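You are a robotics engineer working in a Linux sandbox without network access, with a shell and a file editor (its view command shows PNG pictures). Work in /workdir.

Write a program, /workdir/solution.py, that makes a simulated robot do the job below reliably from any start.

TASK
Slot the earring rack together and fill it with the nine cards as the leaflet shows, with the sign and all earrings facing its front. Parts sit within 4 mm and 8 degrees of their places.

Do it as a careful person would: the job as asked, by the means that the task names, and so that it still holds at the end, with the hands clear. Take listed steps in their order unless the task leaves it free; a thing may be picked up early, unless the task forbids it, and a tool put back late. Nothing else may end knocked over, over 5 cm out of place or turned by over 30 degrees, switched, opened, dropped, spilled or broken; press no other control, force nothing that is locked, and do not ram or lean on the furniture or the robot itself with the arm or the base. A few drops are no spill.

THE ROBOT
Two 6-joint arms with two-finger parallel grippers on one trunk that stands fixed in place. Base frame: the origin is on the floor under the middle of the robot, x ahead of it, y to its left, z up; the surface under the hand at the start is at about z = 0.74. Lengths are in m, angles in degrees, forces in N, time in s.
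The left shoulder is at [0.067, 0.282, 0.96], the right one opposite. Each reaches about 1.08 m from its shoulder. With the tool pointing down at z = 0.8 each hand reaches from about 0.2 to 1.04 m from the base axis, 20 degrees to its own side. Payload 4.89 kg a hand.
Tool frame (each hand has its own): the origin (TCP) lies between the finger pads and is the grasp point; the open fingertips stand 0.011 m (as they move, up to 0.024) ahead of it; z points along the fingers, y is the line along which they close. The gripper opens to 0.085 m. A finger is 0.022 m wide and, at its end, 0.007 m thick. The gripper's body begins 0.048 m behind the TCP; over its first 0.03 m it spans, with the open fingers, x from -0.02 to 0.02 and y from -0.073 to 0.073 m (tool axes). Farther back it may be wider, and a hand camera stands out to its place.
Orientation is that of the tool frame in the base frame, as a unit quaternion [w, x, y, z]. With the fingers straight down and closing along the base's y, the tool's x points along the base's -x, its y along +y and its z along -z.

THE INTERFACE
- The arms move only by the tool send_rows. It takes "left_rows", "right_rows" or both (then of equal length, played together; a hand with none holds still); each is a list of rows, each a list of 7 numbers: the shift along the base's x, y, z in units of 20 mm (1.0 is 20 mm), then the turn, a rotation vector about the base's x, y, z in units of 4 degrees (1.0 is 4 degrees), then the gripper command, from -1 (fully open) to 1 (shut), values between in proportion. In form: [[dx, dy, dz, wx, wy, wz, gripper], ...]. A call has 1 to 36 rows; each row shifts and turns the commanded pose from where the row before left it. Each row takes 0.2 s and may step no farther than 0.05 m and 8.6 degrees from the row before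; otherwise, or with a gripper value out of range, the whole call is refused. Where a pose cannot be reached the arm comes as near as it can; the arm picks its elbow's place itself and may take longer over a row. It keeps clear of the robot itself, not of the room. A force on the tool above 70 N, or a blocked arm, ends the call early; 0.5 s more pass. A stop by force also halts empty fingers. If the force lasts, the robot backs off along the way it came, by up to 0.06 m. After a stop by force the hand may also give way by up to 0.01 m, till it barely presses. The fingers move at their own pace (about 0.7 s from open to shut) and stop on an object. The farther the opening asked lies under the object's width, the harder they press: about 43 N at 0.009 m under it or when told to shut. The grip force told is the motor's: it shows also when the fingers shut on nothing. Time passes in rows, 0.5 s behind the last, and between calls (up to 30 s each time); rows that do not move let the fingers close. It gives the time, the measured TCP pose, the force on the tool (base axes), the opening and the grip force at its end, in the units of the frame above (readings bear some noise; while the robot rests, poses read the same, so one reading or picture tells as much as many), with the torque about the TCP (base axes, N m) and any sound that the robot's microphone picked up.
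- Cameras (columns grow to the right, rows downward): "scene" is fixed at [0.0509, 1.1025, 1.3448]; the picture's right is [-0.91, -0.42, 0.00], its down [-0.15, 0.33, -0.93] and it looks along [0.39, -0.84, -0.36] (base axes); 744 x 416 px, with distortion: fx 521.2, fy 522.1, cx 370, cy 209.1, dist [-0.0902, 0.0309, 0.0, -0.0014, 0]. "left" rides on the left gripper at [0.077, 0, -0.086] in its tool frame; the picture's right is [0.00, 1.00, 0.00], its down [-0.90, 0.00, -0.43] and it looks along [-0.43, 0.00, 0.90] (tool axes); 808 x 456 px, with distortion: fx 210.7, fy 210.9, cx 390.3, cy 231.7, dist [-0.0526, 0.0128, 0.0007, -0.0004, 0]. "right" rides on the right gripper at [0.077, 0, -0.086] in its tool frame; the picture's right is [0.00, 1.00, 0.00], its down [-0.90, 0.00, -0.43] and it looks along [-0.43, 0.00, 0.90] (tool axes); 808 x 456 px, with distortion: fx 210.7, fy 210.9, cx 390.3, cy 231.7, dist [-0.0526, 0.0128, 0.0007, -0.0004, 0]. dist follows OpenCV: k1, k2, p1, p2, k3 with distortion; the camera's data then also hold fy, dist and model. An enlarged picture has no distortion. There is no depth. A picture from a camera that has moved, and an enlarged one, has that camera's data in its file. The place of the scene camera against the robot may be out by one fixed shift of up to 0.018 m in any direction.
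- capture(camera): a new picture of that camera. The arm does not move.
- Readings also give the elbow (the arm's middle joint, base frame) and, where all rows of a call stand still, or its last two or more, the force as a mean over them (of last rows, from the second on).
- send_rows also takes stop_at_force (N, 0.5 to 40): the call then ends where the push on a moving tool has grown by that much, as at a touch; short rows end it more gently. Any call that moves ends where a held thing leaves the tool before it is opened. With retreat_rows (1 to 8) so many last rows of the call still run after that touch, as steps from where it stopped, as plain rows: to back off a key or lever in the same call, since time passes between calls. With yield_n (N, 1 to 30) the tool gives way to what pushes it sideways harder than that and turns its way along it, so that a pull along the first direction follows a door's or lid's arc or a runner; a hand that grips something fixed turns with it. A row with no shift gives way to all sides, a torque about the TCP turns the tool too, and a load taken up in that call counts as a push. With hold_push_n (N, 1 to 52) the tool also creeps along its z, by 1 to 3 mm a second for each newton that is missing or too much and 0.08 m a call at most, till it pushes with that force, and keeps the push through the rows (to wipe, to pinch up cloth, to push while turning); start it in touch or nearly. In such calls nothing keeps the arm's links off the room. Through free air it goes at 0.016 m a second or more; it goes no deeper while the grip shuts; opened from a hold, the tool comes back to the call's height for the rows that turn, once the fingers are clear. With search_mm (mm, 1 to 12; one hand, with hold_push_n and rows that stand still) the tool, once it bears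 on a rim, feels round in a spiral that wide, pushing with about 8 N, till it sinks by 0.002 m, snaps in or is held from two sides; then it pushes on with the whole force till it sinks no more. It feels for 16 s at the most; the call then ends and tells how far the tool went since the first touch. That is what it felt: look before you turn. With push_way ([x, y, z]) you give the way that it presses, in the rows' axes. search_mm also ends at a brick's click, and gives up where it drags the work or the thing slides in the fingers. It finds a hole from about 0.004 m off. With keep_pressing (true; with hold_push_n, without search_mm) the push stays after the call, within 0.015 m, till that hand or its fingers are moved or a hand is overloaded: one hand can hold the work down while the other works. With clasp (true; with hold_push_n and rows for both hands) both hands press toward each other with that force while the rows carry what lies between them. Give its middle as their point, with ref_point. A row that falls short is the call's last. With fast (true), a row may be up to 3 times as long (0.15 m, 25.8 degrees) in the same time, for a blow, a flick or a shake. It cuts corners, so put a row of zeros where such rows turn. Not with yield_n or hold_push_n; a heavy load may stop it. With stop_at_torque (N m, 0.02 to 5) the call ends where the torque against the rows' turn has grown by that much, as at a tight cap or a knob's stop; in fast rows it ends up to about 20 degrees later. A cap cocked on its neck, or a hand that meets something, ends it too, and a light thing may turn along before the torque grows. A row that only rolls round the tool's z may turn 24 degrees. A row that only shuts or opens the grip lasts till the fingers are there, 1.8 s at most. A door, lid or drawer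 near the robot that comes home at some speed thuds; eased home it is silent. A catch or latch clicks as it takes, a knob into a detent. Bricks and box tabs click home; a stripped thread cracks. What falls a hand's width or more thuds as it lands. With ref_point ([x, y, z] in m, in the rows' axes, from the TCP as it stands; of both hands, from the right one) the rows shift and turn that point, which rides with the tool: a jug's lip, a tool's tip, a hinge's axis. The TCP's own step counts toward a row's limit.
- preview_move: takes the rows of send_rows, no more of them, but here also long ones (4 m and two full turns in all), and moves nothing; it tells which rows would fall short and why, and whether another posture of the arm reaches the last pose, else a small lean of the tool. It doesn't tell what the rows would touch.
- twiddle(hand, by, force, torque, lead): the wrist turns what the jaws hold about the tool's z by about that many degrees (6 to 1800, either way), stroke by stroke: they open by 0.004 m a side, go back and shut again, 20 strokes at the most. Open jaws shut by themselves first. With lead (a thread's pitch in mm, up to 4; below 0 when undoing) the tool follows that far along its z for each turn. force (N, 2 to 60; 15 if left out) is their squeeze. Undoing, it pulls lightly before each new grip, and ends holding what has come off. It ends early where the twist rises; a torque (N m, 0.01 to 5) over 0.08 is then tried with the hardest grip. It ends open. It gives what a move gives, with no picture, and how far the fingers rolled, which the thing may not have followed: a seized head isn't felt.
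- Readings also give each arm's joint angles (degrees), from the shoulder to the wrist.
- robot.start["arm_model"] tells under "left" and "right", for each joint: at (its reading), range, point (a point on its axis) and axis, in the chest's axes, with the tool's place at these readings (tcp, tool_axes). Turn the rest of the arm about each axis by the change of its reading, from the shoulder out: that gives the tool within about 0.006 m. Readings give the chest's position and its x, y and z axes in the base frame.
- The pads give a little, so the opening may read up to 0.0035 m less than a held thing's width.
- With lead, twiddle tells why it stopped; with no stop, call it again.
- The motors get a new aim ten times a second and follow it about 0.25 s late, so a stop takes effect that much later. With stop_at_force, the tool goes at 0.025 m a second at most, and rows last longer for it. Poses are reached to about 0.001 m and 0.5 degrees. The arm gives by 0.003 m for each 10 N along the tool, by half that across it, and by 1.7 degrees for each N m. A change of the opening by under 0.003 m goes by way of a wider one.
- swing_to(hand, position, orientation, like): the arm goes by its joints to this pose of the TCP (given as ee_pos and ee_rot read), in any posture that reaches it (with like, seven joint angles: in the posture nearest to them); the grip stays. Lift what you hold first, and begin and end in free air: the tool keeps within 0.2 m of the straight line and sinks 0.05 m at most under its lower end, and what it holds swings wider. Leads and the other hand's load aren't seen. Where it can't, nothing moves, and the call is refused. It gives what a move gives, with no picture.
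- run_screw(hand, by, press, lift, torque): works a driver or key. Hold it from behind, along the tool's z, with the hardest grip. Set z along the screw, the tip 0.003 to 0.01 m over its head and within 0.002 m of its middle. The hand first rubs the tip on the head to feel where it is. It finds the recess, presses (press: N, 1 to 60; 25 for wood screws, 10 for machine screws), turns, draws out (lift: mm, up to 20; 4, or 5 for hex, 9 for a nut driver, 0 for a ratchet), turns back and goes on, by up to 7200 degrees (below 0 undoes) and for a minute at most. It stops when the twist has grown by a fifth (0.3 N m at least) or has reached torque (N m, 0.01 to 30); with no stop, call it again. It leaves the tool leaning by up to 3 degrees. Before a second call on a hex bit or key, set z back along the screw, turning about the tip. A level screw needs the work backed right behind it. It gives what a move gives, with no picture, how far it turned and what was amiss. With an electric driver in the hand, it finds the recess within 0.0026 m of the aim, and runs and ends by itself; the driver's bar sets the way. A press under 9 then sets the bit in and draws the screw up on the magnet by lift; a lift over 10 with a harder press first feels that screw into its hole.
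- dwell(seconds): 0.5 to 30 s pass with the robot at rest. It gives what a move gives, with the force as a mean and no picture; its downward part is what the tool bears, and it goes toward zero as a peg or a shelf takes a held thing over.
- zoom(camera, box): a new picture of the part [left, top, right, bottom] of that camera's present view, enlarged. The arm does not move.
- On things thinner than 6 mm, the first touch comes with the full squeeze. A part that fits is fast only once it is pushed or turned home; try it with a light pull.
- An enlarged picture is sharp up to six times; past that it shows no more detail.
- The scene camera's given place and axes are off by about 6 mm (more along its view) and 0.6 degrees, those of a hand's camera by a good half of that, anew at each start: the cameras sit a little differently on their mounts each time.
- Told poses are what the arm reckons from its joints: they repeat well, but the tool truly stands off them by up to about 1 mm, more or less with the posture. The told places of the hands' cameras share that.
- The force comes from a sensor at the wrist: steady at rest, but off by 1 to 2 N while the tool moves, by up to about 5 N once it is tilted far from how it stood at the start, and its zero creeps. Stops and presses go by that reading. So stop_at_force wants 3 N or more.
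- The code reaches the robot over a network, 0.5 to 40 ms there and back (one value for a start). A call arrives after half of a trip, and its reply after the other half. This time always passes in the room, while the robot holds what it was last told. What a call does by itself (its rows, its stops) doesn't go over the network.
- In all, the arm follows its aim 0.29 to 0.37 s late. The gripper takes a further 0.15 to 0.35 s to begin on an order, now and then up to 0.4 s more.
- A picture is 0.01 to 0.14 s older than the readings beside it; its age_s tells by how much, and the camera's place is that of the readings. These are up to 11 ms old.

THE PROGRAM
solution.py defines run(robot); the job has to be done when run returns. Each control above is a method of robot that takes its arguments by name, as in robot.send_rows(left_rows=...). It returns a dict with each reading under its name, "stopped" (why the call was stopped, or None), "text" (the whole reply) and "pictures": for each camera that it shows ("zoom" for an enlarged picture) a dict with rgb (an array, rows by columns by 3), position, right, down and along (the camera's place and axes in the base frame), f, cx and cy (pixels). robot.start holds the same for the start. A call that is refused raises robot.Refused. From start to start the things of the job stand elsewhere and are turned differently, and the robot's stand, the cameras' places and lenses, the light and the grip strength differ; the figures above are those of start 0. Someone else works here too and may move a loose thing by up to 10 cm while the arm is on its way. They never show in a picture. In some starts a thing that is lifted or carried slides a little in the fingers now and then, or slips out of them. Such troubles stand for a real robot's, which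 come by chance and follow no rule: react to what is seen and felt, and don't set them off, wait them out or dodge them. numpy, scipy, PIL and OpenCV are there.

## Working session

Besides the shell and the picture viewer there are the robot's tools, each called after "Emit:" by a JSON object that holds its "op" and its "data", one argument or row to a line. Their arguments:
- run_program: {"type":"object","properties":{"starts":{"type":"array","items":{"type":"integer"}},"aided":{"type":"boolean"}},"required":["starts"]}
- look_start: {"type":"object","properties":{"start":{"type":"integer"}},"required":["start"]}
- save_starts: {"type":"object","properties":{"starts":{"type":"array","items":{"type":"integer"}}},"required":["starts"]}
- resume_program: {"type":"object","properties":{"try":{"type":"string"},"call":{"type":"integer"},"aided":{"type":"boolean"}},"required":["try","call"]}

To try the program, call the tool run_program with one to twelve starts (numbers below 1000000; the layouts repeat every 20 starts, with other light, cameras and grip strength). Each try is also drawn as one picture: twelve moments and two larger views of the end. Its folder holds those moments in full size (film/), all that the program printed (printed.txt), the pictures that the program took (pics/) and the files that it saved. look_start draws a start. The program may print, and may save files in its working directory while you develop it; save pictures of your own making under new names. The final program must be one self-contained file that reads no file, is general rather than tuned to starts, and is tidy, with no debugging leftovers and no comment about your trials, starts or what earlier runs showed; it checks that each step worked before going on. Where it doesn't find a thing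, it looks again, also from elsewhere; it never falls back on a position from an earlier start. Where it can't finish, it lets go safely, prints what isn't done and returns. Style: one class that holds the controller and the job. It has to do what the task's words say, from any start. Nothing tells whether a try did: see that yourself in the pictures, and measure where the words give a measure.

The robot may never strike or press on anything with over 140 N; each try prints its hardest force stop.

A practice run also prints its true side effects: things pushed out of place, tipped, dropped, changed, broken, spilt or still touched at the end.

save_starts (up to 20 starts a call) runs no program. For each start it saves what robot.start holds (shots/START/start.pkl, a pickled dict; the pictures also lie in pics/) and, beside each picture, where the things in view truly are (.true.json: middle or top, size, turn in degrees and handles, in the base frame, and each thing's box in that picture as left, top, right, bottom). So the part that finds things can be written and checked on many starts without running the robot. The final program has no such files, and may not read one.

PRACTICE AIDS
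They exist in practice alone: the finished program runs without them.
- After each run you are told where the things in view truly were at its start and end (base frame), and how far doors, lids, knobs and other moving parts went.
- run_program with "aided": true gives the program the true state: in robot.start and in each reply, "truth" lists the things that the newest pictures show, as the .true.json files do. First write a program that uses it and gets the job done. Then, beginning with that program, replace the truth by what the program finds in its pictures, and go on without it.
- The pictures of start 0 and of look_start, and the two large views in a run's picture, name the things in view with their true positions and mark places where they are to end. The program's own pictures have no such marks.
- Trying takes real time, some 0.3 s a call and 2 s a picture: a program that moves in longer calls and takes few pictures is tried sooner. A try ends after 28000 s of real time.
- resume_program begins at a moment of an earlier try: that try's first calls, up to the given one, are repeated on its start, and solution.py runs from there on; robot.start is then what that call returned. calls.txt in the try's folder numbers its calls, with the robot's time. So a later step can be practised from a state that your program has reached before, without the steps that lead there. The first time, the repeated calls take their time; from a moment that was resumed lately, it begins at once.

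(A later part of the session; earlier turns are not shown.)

```bash
cd /workdir && cat src/p3_stock.py
```

```text
    # ------------------------------------------------------------------ what is on the table

    def add(self, kind, pose, host=None):
        """Enters a thing in the list. It is astray while its pose is unknown, and sure when it is known which way round it is."""
        thing = SimpleNamespace(kind=kind, name=kind, model=MODELS[kind], pose=pose, host=host,
                                grasp=None, held=None, origin=None, seat=None, astray=False, sure=True, trail=[])
        self.things.append(thing)
        return thing

    def group(self, thing):
        """A thing with all that stands in it."""
        return [thing, *(other for other in self.things if other.host is thing)]

    def group_model(self, thing):
        return joined([(member.model, inv(thing.pose) @ member.pose) for member in self.group(thing)])

    def shift_group(self, thing, pose):
        motion = pose @ inv(thing.pose)
        for member in self.group(thing):
            member.pose = motion @ member.pose

    def loads(self, view):
        """What the hands hold in this picture, as pairs of a model and its pose."""
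        return [(part.model, view.tools[hand] @ part.held) for hand, part in self.load.items() if part is not None]

    def refit(self, views, thing, spread, *searches, reach=0):
        """Brings the pose of a thing, and of all that stands in it, up to date; tells whether it was seen."""
        screens = self.obstacles(*self.group(thing)) + self.loads(views[0])
        fit = self.fit_warily(views, self.group_model(thing), thing.pose, spread, searches, screens, upright(thing.pose), reach)
        seen = fit.match > 0.45 and fit.samples > 4 * np.abs(fit.moved).max()
        if seen:
            self.shift_group(thing, fit.pose)
        return seen

    def namesakes(self, thing):
        """The other things of the same kind whose places are known."""
        return [other for other in self.things if other.kind == thing.kind and not other.astray
                and all(other is not some for some in (thing, *self.load.values()))]

    def spot(self, views, thing):
        """Searches pictures for a thing that has been moved; tells whether it was found."""
        centre, others = thing.pose[:3, 3], self.namesakes(thing)
        poses = self.search(views, thing, centre, 140, heading(thing.pose) + np.arange(-60, 61, 3), 1 + len(others))
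        poses = [pose for pose in poses if all(np.linalg.norm((pose - other.pose)[:3, 3]) > 20 for other in others)]
        if poses:
            self.shift_group(thing, min(poses, key=lambda pose: np.linalg.norm(pose[:3, 3] - centre)))
        return bool(poses)

    def survey(self, stations):
        """Pictures from well above the table, by each hand from its own side."""
        views = []
        for hand, side in SIDE.items():
            for x, y, yaw, tilt in stations:
                self.travel(hand, pointing(x, side * y, 1080, side * yaw, tilt))
                views.append(self.picture(hand))
            self.park(hand)
        return views

    @staticmethod
    def looking(target, yaw, tilt, distance):
        """The pose of a hand whose camera looks at a point from this side and this far."""
        pose = pointing(0, 0, 0, yaw, tilt)
        return shift(*(target - distance * (pose @ turn(y=-19))[:3, 2] - (pose @ CAMERA)[:3, 3])) @ pose

    def vantage(self, hand, target, yaw, tilt, distance):
        """Brings the hand's camera to look at a point from this side, or tells that it cannot."""
        for scale in (1.0, 1.15, 1.3, 1.5):
            goal = self.looking(target, yaw, tilt, scale * distance)
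            if self.reaches(hand, goal) and self.room(hand, [goal], self.outline(hand), self.scenery()) > 20:
                return self.make_way(hand, goal)
        return False

    def views_round(self, target, radius):
        """Pictures of a place from above and from all sides, by the nearer hand or else by the other."""
        views = []
        for hand in sorted(SIDE, key=lambda hand: -SIDE[hand] * target[1]):
            for yaw, tilt in ((0, 15), (-90, 15), (0, -19), (0, -50), (90, -50), (90, 15), (45, 15), (-45, 15)):
                if len(views) < 5 and self.vantage(hand, target, SIDE[hand] * yaw, tilt, 190 + radius):
                    views.append(self.picture(hand, target + radius * grid((-1, 1), (-1, 1), (-0.3, 0.3))))
        if not views:
            raise Setback("no hand can look at the place")
        self.catch_up(views)
        return views

    def catch_up(self, views):
        """Brings the poses of all that these pictures take in up to date, also of what has been knocked aside."""
        for thing in self.things:
            if thing.host is None and not thing.astray and thing.kind != "leaflet":
                seen = self.refit(views, thing, (3, 3, 0.7, 0.1, 0.1, 1.5), (5, 5, 0, 0, 0, 2), (16, 16, 0, 0, 0, 6))
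                sightings = sum(self.in_sight(view, thing.pose[None, :3, 3])[0] for view in views)
                if not seen and sightings > 2 and thing.origin is None:
                    self.spot(views, thing)

    def take_stock(self):
        """Finds everything on the table, looking from more places as long as something is missing."""
        views = self.survey([(540, 250, 0, 0), (780, 250, 0, 5), (650, 100, 90, 0)])
        for hand in SIDE:
            self.note_table([view for view in views if view.hand == hand])
        ahead = self.wall(views, [grid([x], range(0, 400, 10), [TABLE]) for x in range(930, 1300, 5)])[0]
        right = self.wall(views, [grid(range(350, 720, 10), [y], [TABLE]) for y in range(-545, -850, -5)])[1]
        self.corner = corner_shape(ahead, right)
        missing = {}
        for kind, (count, height, part, places) in STOCK.items():
            missing[kind] = [self.add(kind, shift(z=TABLE + height)) for _ in range(count)]
            for place in places:
                self.add(part, shift(z=TABLE + height) @ shift(*place), missing[kind][0])
        for stations in ([], [(430, 120, 0, 0), (660, 60, 0, 10)], [(620, 330, -60, 0), (760, 150, 50, 5)]):
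            views += self.survey(stations) if missing else []
            for kind, things in list(missing.items()):
                yaws = range(0, 360 if kind in ("panel holder", "leaflet") else 180, 3)
                poses = self.search(views, things[0], (700, -30), 520, yaws, len(things))
                if len(poses) == len(things):
                    for thing, pose in zip(missing.pop(kind), poses):
                        self.shift_group(thing, pose)
        if missing:
            raise Setback("not found: " + ", ".join(missing))
        self.base = self.things[0]
        for hand in SIDE:
            self.calibrate(hand)
        for thing in self.things:
            if thing.host is None and thing.kind not in ("base", "leaflet"):
                self.refit(views, thing, (6, 6, 0.3, 0.05, 0.05, 3), (9, 9, 0, 0, 0, 3), reach=30)
        self.read_sign()
        self.read_cards()

    def find_again(self, hand, thing):
        """Looks from above, and from more and more sides, for a thing that has been moved."""
        views, centre = [], thing.pose[:3, 3]
        for swing in (0, 60, -60, 120, -120):
            if self.vantage(hand, centre, swing - SIDE[hand] * 15, 0 if swing else 10, 400):
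                views.append(self.picture(hand, centre + rectangle(230, 230, 0)))
                if self.spot(views, thing):
                    return
        raise Setback("the %s was not found again" % thing.name)

    def locate(self, part, seats):
        """Finds a part that has gone astray: in its holder or a seat, round where it was lost, or anywhere on the table."""
        pivot, (holder, home) = shift(*middle(part.model)), part.origin
        lost, size = np.r_[(part.pose @ pivot)[:2, 3], TABLE + 35], np.linalg.norm(extent(part.model))
        quarters = sorted(grid((480, 800), (-300, 170), lost[2:]), key=lambda quarter: np.linalg.norm(quarter - lost))
        finds = []
        for centre, radius in [(lost, 75), (lost, 150), (lost, 260), *((quarter, 250) for quarter in quarters)]:
            views, screens = self.views_round(centre, radius + 0.7 * size), self.obstacles(part)
            rests = [holder.pose @ home] * (holder is not part) + [self.base.pose @ seat for seat in seats]
            found = [(score, self.fit(views, part.model, pose, (3, 3, 3, 4, 4, 4), None, screens, pose @ pivot))
                     for pose, score in self.hunt(views, part, centre, radius, [part.pose, *rests])]
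            found += [(0.35, self.fit(views, part.model, pose, (1, 1, 2, 3, 2, 1), None, screens, pose))
                      for pose in rests if not len(KINDS[part.kind].marks) or self.facing(views, part, pose) > 0.3]
            for score, fit in found:
                known = any(np.linalg.norm(((fit.pose - other.pose) @ pivot)[:3, 3]) < 7 for other in self.namesakes(part))
                merit = score + fit.match * fit.samples / (fit.samples + 30)
                finds.append((merit if fit.match > 0.55 and not known else 0, fit, views))
            merit, fit, views = max(finds, key=lambda find: find[0])
            self.note("HUNT", part.name, [(round(float(a), 2), round(float(b.match), 2), (b.pose @ pivot)[:3, 3].round()) for a, b in sorted(found, key=lambda p: -p[0] - p[1].match)[:3]], merit)
            if merit > (0.88 if radius < 200 else 0.72):
                break
        else:
            raise Setback("the %s was not found again" % part.name)
        part.pose, part.astray = self.best_turn(views, part, fit.pose, part.pose, 0.002).pose, False
        self.settle(views, part)
        part.sure = part.pose[2, 2] > 0.97 and (part.kind != "card" or self.facing(views, part, part.pose) > 0.3)
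        at_home = holder is not part and np.linalg.norm((part.pose - holder.pose @ home)[:3, 3]) < 12
        part.host = holder if at_home and part.sure else None
        self.note("LOCATE", part.name, (part.pose @ pivot)[:3, 3], "y", part.pose[:3, 1], "z", part.pose[:3, 2], part.sure, part.host is not None)

    def settle(self, views, part):
        """Makes the pose of a part that lies flat on the table or on a holder exactly level."""
        pivot = shift(*middle(part.model))
        up = max(part.pose[:3, :3].T * np.sign(part.pose[2, :3])[:, None], key=lambda axis: axis[2])
        level = shift(*(part.pose @ pivot)[:3, 3]) @ turn(*np.degrees(np.cross(up, [0, 0, 1])))
        level = level @ shift(*-(part.pose @ pivot)[:3, 3]) @ part.pose
        height = min(carry(level, corners(part.model))[:, 2].min() - TABLE - np.array([0, 16]), key=abs)
        if up[2] > np.cos(np.radians(min(6, 150 / extent(part.model).max()))) and abs(height) < 3.5:
            part.pose = shift(z=-height) @ level
            self.refit(views, part, (3, 3, 0.01, 0.01, 0.01, 3), None)

    def front_first(self, views, pose):
        """The base's pose, turned so that its brass plate lies at the front."""
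        strip = grid(range(-24, 25, 4), [-72], [12])
        plain = np.median(self.colours_at(views, carry(pose, strip + [0, 40, 0])), axis=0)
        poses = [pose, pose @ turn(z=180)]
        contrasts = [np.linalg.norm((self.colours_at(views, carry(p, np.r_[strip - [0, 2, 0], strip + [0, 2, 0]])) - plain)
                                    * [1, 3, 1], axis=1).mean() for p in poses]
        return poses[int(np.argmax(contrasts))]

    def calibrate(self, hand):
        """Finds how the hand's camera sits on its mount, from pictures of the base taken from several sides."""
        for _ in range(3):
            views = []
            for yaw, tilt in ((0, 0), (0, -25), (90, -25), (90, 5), (-90, 5), (-90, -25), (0, 25), (45, 10), (-45, 10)):
                if len(views) < 6 and self.vantage(hand, self.base.pose[:3, 3], SIDE[hand] * yaw, tilt, 320):
                    views.append(self.picture(hand, carry(self.base.pose, corners(BASE)), 12))
            agreeing = [self.solve_mount(hand, views, search) for search in ((18, 18, 14, 0, 0, 0), (9, 9, 9, 0, 0, 0), None)]
            if agreeing[-1] >= max(len(views) - 1, 4):
                self.base.pose = self.front_first(views, self.base.pose)
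                return
            self.find_again(hand, self.base)
        raise Setback("the camera of the %s hand could not be calibrated" % hand)

    def solve_mount(self, hand, views, search):
        """Sets the camera's mount and the base's pose so that these pictures agree; tells how many of them do."""
        sightings = []
        for view in views:
            fit = self.fit([view], BASE, self.base.pose, (8, 8, 8, 1, 1, 3), search, self.obstacles(self.base))
            scatter = 4 * np.linalg.inv(fit.information + 1e-3 * np.eye(6)) + np.diag([0.4] * 3 + [0.04] * 3) ** 2
            if fit.match > 0.5:
                sightings.append((view.told, inv(self.eye(view)) @ fit.pose, np.linalg.cholesky(np.linalg.inv(scatter)).T))

        def base_at(x):
            return shift(x[6], x[7], TABLE + 6 + x[8]) @ turn(z=x[9])

        def residuals(x):
            misses = [weight @ to_six(inv(told @ to_pose(x[:6]) @ seen) @ base_at(x)) for told, seen, weight in sightings]
            return np.concatenate([x[:3] / 5, x[3:6] / 0.35, x[8:9], *misses])

        if len(sightings) < 3:
            return 0
        start = np.r_[to_six(self.mount[hand]), self.base.pose[:2, 3], 0, heading(self.base.pose)]
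        solution = least_squares(residuals, start, loss="soft_l1", f_scale=1.5)
        self.mount[hand], self.base.pose = to_pose(solution.x[:6]), base_at(solution.x)
        return int(np.sum(np.abs(solution.fun[7:]).reshape(-1, 6).max(axis=1) < 4))

    def face_view(self, thing, tilt, distance):
        """A picture of a holder with its parts from the side nearer to the robot, which becomes its front."""
        if thing.pose[:2, 1] @ thing.pose[:2, 3] < 0:
            for member in self.group(thing):
                member.pose = member.pose @ turn(z=180)
        for swing in (0, 20, -20):
            for hand in sorted(SIDE, key=lambda hand: -SIDE[hand] * thing.pose[1, 3]):
                if self.vantage(hand, thing.pose[:3, 3] + [0, 0, 30], heading(thing.pose) + 90 + swing, tilt, distance):
                    view = self.picture(hand, carry(thing.pose, corners(self.group_model(thing))))
                    if self.refit([view], thing, (4, 4, 0.3, 0.05, 0.05, 2), (6, 6, 0, 0, 0, 3)):
                        return view
                    self.find_again(hand, thing)
                    break
        raise Setback("the %s could not be seen" % thing.name)

    def read_sign(self):
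        """Tells the sign's green front from its plain back."""
        sign = next(thing for thing in self.things if thing.kind == "sign")
        view = self.face_view(sign.host, 25, 260)
        face = self.colours_at([view], carry(sign.pose, grid(range(-88, 89, 8), [-2], (20, 30, 40))))
        if np.median(face[:, 0] - 2 * face[:, 1]) > 0.1:
            sign.pose = sign.pose @ turn(z=180)

    def read_cards(self):
        """Tells the cards' colours, and on which side their earrings hang."""
        cards = [thing for thing in self.things if thing.kind == "card"]
        view = self.face_view(cards[0].host, 14, 240)
        plain = []
        for card in cards:
            top = self.colours_at([view], carry(card.pose, grid(range(-18, 19, 3), [-1], (52, 55, 58))))
            plain.append(np.median(top, axis=0))
            drops = self.colours_at([view], carry(card.pose, grid((-11, -10, -9, 9, 10, 11), [-4], range(24, 32))))
            if np.percentile(np.linalg.norm((drops - plain[-1]) * [1, 2, 0], axis=1), 70) < 0.4:
                card.pose = card.pose @ turn(z=180)
            card.pose = card.pose @ SAG
        self.refit([view], cards[0].host, (3, 3, 0.3, 0.05, 0.05, 1), (3, 3, 0, 0, 0, 0))
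        order = sorted(range(9), key=lambda k: plain[k][2] + plain[k][0])
        order[3:] = sorted(order[3:], key=lambda k: plain[k][0])
        for rank, k in enumerate(order):
            cards[k].name = ("black", "white", "brown")[rank // 3] + " card"
```

```bash
cd /workdir && sed -n 215,302p src/p4_job.py; cat src/p2_find.py
```

```text
            if gap(joined([(shut, shift(z=1.5) @ start)]), scenery) < 2.5:
                continue
            path = [shift(*(share * step + [0, 0, 1.5])) @ start for share in np.linspace(0, 1, 9)]
            descent = [shift(z=height) @ path[0] for height in (45, 30, 15, 0)]
            coming, pushing = (gap(joined([(shut, pose) for pose in poses]), lying) for poses in (descent, path))
            if coming < 1.5 or pushing > -1:
                continue
            for hand in sorted(SIDE, key=lambda hand: self.strain(hand, start)):
                if (self.room(hand, path + [shift(z=45) @ pose for pose in path], shut, scenery) > 2.5
                        and self.accessible(hand, descent[0], shut)):
                    return hand, start, step
        raise Setback("no hand gets at the %s" % part.name)

    def nudge(self, part):
        """Pushes a part towards free table with the shut fingertips."""
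        hand, start, step = self.plan_push(part)
        self.note("NUDGE", hand, carry(start, [0, 0, 24]), step, "z", start[:3, 2], "y", start[:3, 1])
        self.jaws[hand], self.failed = 0, []
        part.trail.append(carry(part.pose, middle(part.model)))
        self.travel(hand, shift(z=46.5) @ start)
        start, part.astray = self.corrected(hand, start), True
        self.move(hand, start, speed=7, rest=0, stop_at_force=4)
        if self.tool(hand)[2, 3] < start[2, 3] + 3:
            down = self.aim[hand]
            self.move(hand, shift(*step) @ down, speed=8, rest=0, stop_at_force=5)
            part.pose = shift(*(self.aim[hand] - down)[:3, 3]) @ part.pose
        self.go(hand, shift(*(-3 * unit(step) + [0, 0, 45])) @ self.aim[hand], speed=15)

    # ------------------------------------------------------------------ from one hand to the other

    def meet(self, hand, stations, opening, stand_off):
        """Brings the idle hand before one of these poses in the frame of the other's load; tells which, if any."""
        part, other, count = self.load[hand], OTHER[hand], 30000
        tools = np.tile(np.eye(4), (count, 1, 1))
        tools[:, :3, :3] = Rotation.from_quat(self.lot.normal(size=(count, 4))).as_matrix()
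        tools[:, :3, 3] = self.lot.uniform((400, -250, 860), (720, 250, 1100), (count, 3))
        chosen = self.lot.integers(len(stations), size=count)
        seconds = tools @ part.held @ np.array([pose for _, pose in stations])[chosen]
        costs = (np.array([cost for cost, _ in stations])[chosen] / 2 + tools[:, 2, 3] / 100
                 + 3 * (np.linalg.norm(tools[:, :2, 3] - self.base.pose[:2, 3], axis=1) < 170))
        for side, poses in ((hand, tools), (other, seconds)):
            costs += 8 * (1 + poses[:, 2, 2]) ** 2 + 3 * SIDE[side] * poses[:, 1, 2] - poses[:, 0, 2]
        scenery, self.jaws[other] = self.scenery(), opening

        def roomy(k):
            ways = {side: [poses[k], poses[k] @ shift(z=-stand_off)] for side, poses in ((hand, tools), (other, seconds))}
            return (all(self.reaches(side, pose) for side in SIDE for pose in ways[side])
                    and all(self.room(side, ways[side], self.outline(side), scenery) > 25 for side in SIDE)
                    and all(self.room(side, ways[side], shape([], []), self.swept(rest, ways[rest], self.outline(rest))) > 25
                            for side, rest in OTHER.items()))

        order = sorted(np.argsort(costs)[:1500],
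                       key=lambda k: costs[k] + self.strain(hand, tools[k]) + self.strain(other, seconds[k]))
        for k in itertools.islice(filter(roomy, order), 4):
            if self.make_way(hand, tools[k]) and self.pass_by(other, seconds[k] @ shift(z=-stand_off)):
                return chosen[k]
        return None

    def examine(self, hand):
        """Shows the held part to the other hand's camera, to see how it sits in the fingers and which way round."""
        part, other = self.load[hand], OTHER[hand]
        pivot, size = shift(*middle(part.model)), np.linalg.norm(extent(part.model))
        centre = (part.held @ pivot)[:3, 3]
        sides = [side for side in (1, -1) if side * part.held[1, 1] < 0.5]
        stations = [(abs(slant) / 15, inv(part.held) @ shift(*centre) @ turn(x=-90 * side + slant)
                     @ self.looking(np.zeros(3), yaw, -19, 210 + size))
                    for side in sides for slant in (-25, 0, 25) for yaw in range(0, 360, 30)]
        if self.meet(hand, stations, self.jaws[other], 0) is None:
            raise Setback("the %s could not be shown to the other hand" % part.name)
        tool = self.tool(hand)
        views = [self.picture(side, carry(tool, centre + grid(*[(-size, size)] * 3))) for side in (other, hand)]
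        fit = self.fit_warily(views, part.model, tool @ part.held, (4, 1, 5, 1.5, 6, 1.5),
                              (None, (5, 0, 8, 0, 8, 0), (12, 0, 18, 0, 25, 0)), self.obstacles(), tool @ shift(z=18), size)
        self.note("EXAMINE", part.name, round(fit.match, 2), fit.moved)
        fit = self.best_turn(views, part, fit.pose, fit.pose, 0.03)
        if fit.match < 0.5:
            raise Setback("the %s was not made out in the fingers" % part.name)
        part.held = inv(tool) @ fit.pose
        part.sure = part.kind != "card" or self.facing(views, part, fit.pose) > 0.3
        if not part.sure:
            raise Setback("the front of the %s was not seen" % part.name)

    def hand_over(self, hand, seats):
        """Passes the held part to the other hand, if possible in a grasp that can put it into one of these seats."""
        part, other = self.load[hand], OTHER[hand]
        kind, giver = KINDS[part.kind], joined([(hand_shape(part.grasp.width + RELEASE), inv(part.held))])
        free = [grasp for grasp in kind.grasps + kind.pinches if not grasp.shut
                and gap(joined([(hand_shape(grasp.opening), grasp.pose @ shift(z=-length)) for length in (0, 30)]), giver) > 2]
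    # ------------------------------------------------------------------ finding things by their colours

    def colours_at(self, views, points, screens=()):
        """The colours, against the table's, that these points show in these pictures."""
        found = []
        for view in views:
            columns, rows = np.rint(self.project(view, points[self.in_sight(view, points, screens)])[0]).astype(int).T
            found.append(view.colours[rows, columns] - self.table_colour[view.hand])
        return np.concatenate(found)

    def note_table(self, views):
        """Takes the table's colour from the cooler half of what one hand's pictures show of it."""
        hand = views[0].hand
        self.table_colour[hand] = np.zeros(3, np.float32)
        found = self.colours_at(views, grid(range(400, 900, 10), range(-400, 300, 10), [TABLE]))
        self.table_colour[hand] = np.median(found[found[:, 0] < np.percentile(found[:, 0], 70)], axis=0)

    def wall(self, views, lines):
        """Of these lines on the table, from near to far, a point of the one along which it meets a wall."""
        shades = [self.colours_at(views, line)[:, 2] for line in lines]
        profile = np.array([np.median(shade) if len(shade) > 5 else np.nan for shade in shades])
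        crease = np.nan_to_num(np.minimum(profile[:-8], profile[8:]) - profile[4:-4])
        return lines[3 + crease.argmax() if crease.max() > 0.1 else 0][0]

    def tint_images(self, view, tints):
        """How well each pixel fits each colour, and last where the hand leaves the view free."""
        free = np.isinf(self.depth_image(view, self.loads(view))).astype(np.float32)
        colours = view.colours - self.table_colour[view.hand]
        images = []
        for tint in tints:
            low, high = np.array(TINTS[tint], np.float32).T
            inside = np.minimum(colours - low, high - colours) / np.float32([0.1, 0.04, 0.3])
            images.append(np.clip(inside.min(axis=2) + 0.5, 0, 1) * free)
        return [*images, free]

    def candidates(self, views, thing, centre, radius, yaws, count):
        """The likeliest poses of a thing with all that stands in it, within a square on the table, by their colours."""
        cell, group = 4.0, self.group(thing)
        rest = shift(z=thing.pose[2, 3]) @ inv(upright(thing.pose)) @ thing.pose
        probes = [(tint, weight / sum(other.kind == member.kind for other in group),
                   carry(rest @ inv(thing.pose) @ member.pose, points))
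                  for member in group for tint, weight, points in PROBES[member.kind] if member is thing or weight > 0]
        border = int(max(np.linalg.norm(points[:, :2], axis=1).max() for _, _, points in probes) / cell) + 2
        size = 2 * int(radius / cell) + 1
        corner = np.array(centre[:2]) - cell * (size // 2)
        tints = sorted({tint for tint, _, _ in probes})
        images = [self.tint_images(view, tints) for view in views]
        maps = {}
        for z in {round(z) for _, _, points in probes for z in points[:, 2]}:
            plane = np.array([[cell, 0, corner[0] - cell * border], [0, cell, corner[1] - cell * border], [0, 0, z], [0, 0, 1]])
            total = 0
            for view, layers in zip(views, images):
                lens = np.array([[view.f, 0, view.centre[0]], [0, view.f, view.centre[1]], [0, 0, 1]])
                warp = lens @ (inv(self.eye(view)) @ plane)[:3]
                cells = np.arange(size + 2 * border)
                ahead = warp[2, 0] * cells + warp[2, 1] * cells[:, None] + warp[2, 2] > 30
                flags = cv2.INTER_LINEAR | cv2.WARP_INVERSE_MAP
                total += ahead * np.float32([cv2.warpPerspective(layer, warp, ahead.shape, flags=flags) for layer in layers])
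            maps[z] = dict(zip(tints, total[:-1] / (total[-1] + 0.1)))
        best, best_yaw = np.full((size, size), -9, np.float32), np.zeros((size, size))
        for yaw in yaws:
            score = np.zeros((size, size), np.float32)
            for tint, weight, points in probes:
                for x, y, z in carry(turn(z=yaw), points):
                    column, row = border + round(x / cell), border + round(y / cell)
                    score += weight / len(points) * maps[round(z)][tint][row:row + size, column:column + size]
            best_yaw[score > best] = yaw
            best = np.maximum(best, score)
        places = corner + cell * np.dstack(np.meshgrid(np.arange(size), np.arange(size)))
        half = np.abs(carry(rest, corners(thing.model))[:, :2]).max(axis=0)
        found = []
        while len(found) < count and best.max() > 0.4:
            peak = np.unravel_index(best.argmax(), best.shape)
            pose = shift(*places[peak]) @ turn(z=best_yaw[peak])
            found.append(pose @ rest)
            offsets = np.abs((places - places[peak]) @ pose[:2, :2])
            alike = np.abs((best_yaw - best_yaw[peak] + 90) % 180 - 90) < 20
            best[np.all(offsets < half + 8, axis=2) | alike & np.all(offsets < 2 * half, axis=2)] = -9
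        return found

    def support(self, views, model, pose):
        """The share of a model's edges that the pictures show, each one with some leeway for its camera's error."""
        fits = [self.fit([view], model, pose, (6, 6, 6, 0.05, 0.05, 1), (11, 11, 10, 0, 0, 0), frame=upright(pose))
                for view in views]
        return sum(fit.match * fit.samples for fit in fits) / (sum(fit.samples for fit in fits) + 1)

    def search(self, views, thing, centre, radius, yaws, count=1):
        """Up to count poses for a thing: found by its colours, and borne out by its edges."""
        model, found = self.group_model(thing), []
        poses = [self.fit(views, model, pose, (6, 6, 0.3, 0.05, 0.05, 3), (9, 9, 0, 0, 0, 5), frame=upright(pose)).pose
                 for pose in self.candidates(views, thing, centre, radius, yaws, count + 1)]
        for support, pose in sorted(((self.support(views, model, pose), pose) for pose in poses), key=lambda pair: -pair[0]):
            if support > 0.62 and all(np.linalg.norm((pose - other)[:3, 3]) > 20 for other in found):
                found.append(pose)
        return found[:count]

    # ------------------------------------------------------------------ finding a part that may lie in any way

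    def clues(self, view, part):
        """What a picture shows of a part: the distances to edges that nothing else explains, by direction, and to its colours."""
        screens = self.obstacles(part)
        slopes = [np.int16(np.clip(30 * slope / view.grain, -20000, 20000)) for slope in view.slopes]
        edges = cv2.Canny(*slopes, 120, 220, L2gradient=True) > 0
        known = np.zeros(edges.shape, np.uint8)
        points = along_edges(joined(screens), 20000)[0]
        columns, rows = np.rint(self.project(view, points[self.in_sight(view, points, screens)])[0]).astype(int).T
        known[rows, columns] = 1
        scale = view.f / (self.eye(view)[2, 3] - TABLE)
        depth = self.depth_image(view, screens)
        edges &= (cv2.dilate(known, np.ones((2 * int(scale) + 3,) * 2)) == 0) & (depth > 120)
        leaflet = [screen for screen in screens if screen[0] is MODELS["leaflet"]]
        edges &= np.isinf(depth) | (depth < self.depth_image(view, leaflet))
        slope_u, slope_v = view.slopes
        doubled = np.arctan2(np.sum(-2 * slope_u * slope_v, axis=2), np.sum(slope_v ** 2 - slope_u ** 2, axis=2))
        masks = [~edges | (np.cos(doubled - 2 * np.pi * k / DIRECTIONS) < np.cos(0.6)) for k in range(DIRECTIONS)]
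        tinted = self.tint_images(view, [part.name if part.kind == "card" else "any wood"])[0] > 0.4
        masks.append(~tinted & ~vivid(view.colours - self.table_colour[view.hand]))
        distances = [cv2.distanceTransform(mask.astype(np.uint8), cv2.DIST_L2, 3) / scale for mask in masks]
        return SimpleNamespace(view=view, depth=depth, distances=distances, scale=scale)

    def likeness(self, clue, model, poses, slack):
        """How well a model at each of these poses lies on a picture's new edges, within slack, and on its own colours."""
        near = [np.maximum(1 - distance / slack, 0) for distance in clue.distances]
        layers = [layer - cv2.blur(layer, (int(8 * slack * clue.scale) | 1,) * 2) for layer in near[:-1]] + [2 * near[-1] - 2]
        layers, depth = (np.pad(images, ((0, 0), (1, 1), (1, 1))) for images in (np.float32(layers), clue.depth[None]))
        points, ways = along_edges(model, int(10 + 70 / slack))
        points = np.r_[points, within_boxes(model, 8)]
        view, scores = clue.view, []
        for some in np.array_split(poses, len(poses) // 4000 + 1):
            chunk = np.float32(inv(self.eye(view))[:3]) @ some
            x, y, z = chunk.transpose(1, 0, 2) @ np.float32(np.c_[points, np.ones(len(points))].T)
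            dx, dy, dz = chunk[..., :3].transpose(1, 0, 2) @ np.float32(ways.T)
            x, y, count = x / np.maximum(z, 1), y / np.maximum(z, 1), len(ways)
            layer = np.full(x.shape, DIRECTIONS)
            angles = np.arctan2(dy - y[:, :count] * dz, dx - x[:, :count] * dz)
            layer[:, :count] = np.rint(angles * (DIRECTIONS / np.pi)).astype(int) % DIRECTIONS
            columns, rows = (np.clip(np.float32(view.f) * a + np.float32(centre + 1.5), 0, size - 1).astype(int)
                             for a, centre, size in zip((x, y), view.centre, depth.shape[:0:-1]))
            evidence = np.where(z < depth[0, rows, columns] + slack, layers[layer, rows, columns], -0.008 * slack)
            scores.append(evidence[:, :count].mean(axis=1) + evidence[:, count:].mean(axis=1))
        return np.concatenate(scores)

    def hunt(self, views, part, centre, radius, guesses):
        """The likeliest poses of a part round a place, with their scores: many are drawn by lot, the good ones improved."""
        lot, count = self.lot, 400000
        clues = [self.clues(view, part) for view in views]
        pivot, half = shift(*middle(part.model)), extent(part.model)
        model = joined([(part.model, inv(pivot))])
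        poses = np.tile(np.eye(4, dtype=np.float32), (count, 1, 1))
        for chunk in np.split(poses, 20):
            leans = np.c_[lot.uniform(-180, 180, len(chunk)), np.maximum(lot.uniform(-50, 90, len(chunk)), 0)]
            sides = lot.choice(CUBE_TURNS, len(chunk))[:, :3, :3]
            chunk[:, :3, :3] = Rotation.from_euler("ZX", leans, degrees=True).as_matrix() @ sides
        poses[:, :2, 3] = centre[:2] + lot.uniform(-radius, radius, (count, 2))
        poses[:, 2, 3] = TABLE + np.abs(poses[:, 2, :3]) @ half + lot.choice([4, 4, 24, 110], count) * lot.uniform(0, 1, count)
        poses[:200] = lot.choice(guesses, 200) @ pivot
        levers = np.sqrt(np.sum(half ** 2) - half ** 2)
        for slack, kept, tries in ((10, count, 1), (8, 8000, 16), (6, 3000, 30), (4.5, 1000, 60),
                                   (3.5, 400, 80), (2.5, 200, 120), (2, 100, 150)):
            steps = np.tile(np.eye(4, dtype=np.float32), (tries, 1, 1))
            spread = slack * np.linspace(0, 1, tries)[:, None] * lot.normal(size=(tries, 6))
            steps[:, :3, 3], steps[:, :3, :3] = 0.7 * spread[:, :3], Rotation.from_rotvec(spread[:, 3:] / levers).as_matrix()
            trials = (poses[:kept, None] @ steps).reshape(-1, 4, 4)
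            trials[:, 2, 3] = np.maximum(trials[:, 2, 3], TABLE - 2 + np.abs(trials[:, 2, :3]) @ half)
            scores = sum(self.likeness(clue, model, trials, slack) for clue in clues).reshape(-1, tries) / len(views)
            order = np.argsort(-scores.max(axis=1))
            poses, scores = trials[order * tries + scores.argmax(axis=1)[order]], scores.max(axis=1)[order]
        apart = [k for k in range(len(poses)) if np.all(np.linalg.norm(poses[:k, :3, 3] - poses[k, :3, 3], axis=1) > 3)]
        return [(to_pose(to_six(poses[k])) @ inv(pivot), scores[k]) for k in apart[:6]]

    def facing(self, views, part, pose):
        """From 1 if the colours of a part's front show where this pose puts them to -1 if not; 0 if they are hidden."""
        found = self.colours_at(views, carry(pose, KINDS[part.kind].marks), [(part.model, pose), *self.obstacles(part)])
        return np.sum(2 * vivid(found) - 1) / max(len(found), 10)

    def best_turn(self, views, part, pose, former, trust):
        """Of the ways to turn a part over within its outline, the one that edges, colours and its former pose bear out best."""
        pivot, half = shift(*middle(part.model)), extent(part.model)
        turns = [pose @ pivot @ way @ inv(pivot) for way in CUBE_TURNS if np.allclose(np.abs(way[:3, :3]) @ half, half, atol=1)]
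        fits = [self.fit(views, part.model, turned, (1, 1, 1, 2, 2, 2), None, self.obstacles(part), pose @ pivot)
                for turned in turns]
        most = max(fit.samples for fit in fits) + 1
        merits = [(fit.match - 0.4) * fit.samples / most + 0.3 * self.facing(views, part, fit.pose)
                  + trust * np.sum(fit.pose[:3, :3] * former[:3, :3]) for fit in fits]
        self.note("TURNS", np.array(merits), np.array([fit.match for fit in fits]))
        return fits[int(np.argmax(merits))]
```

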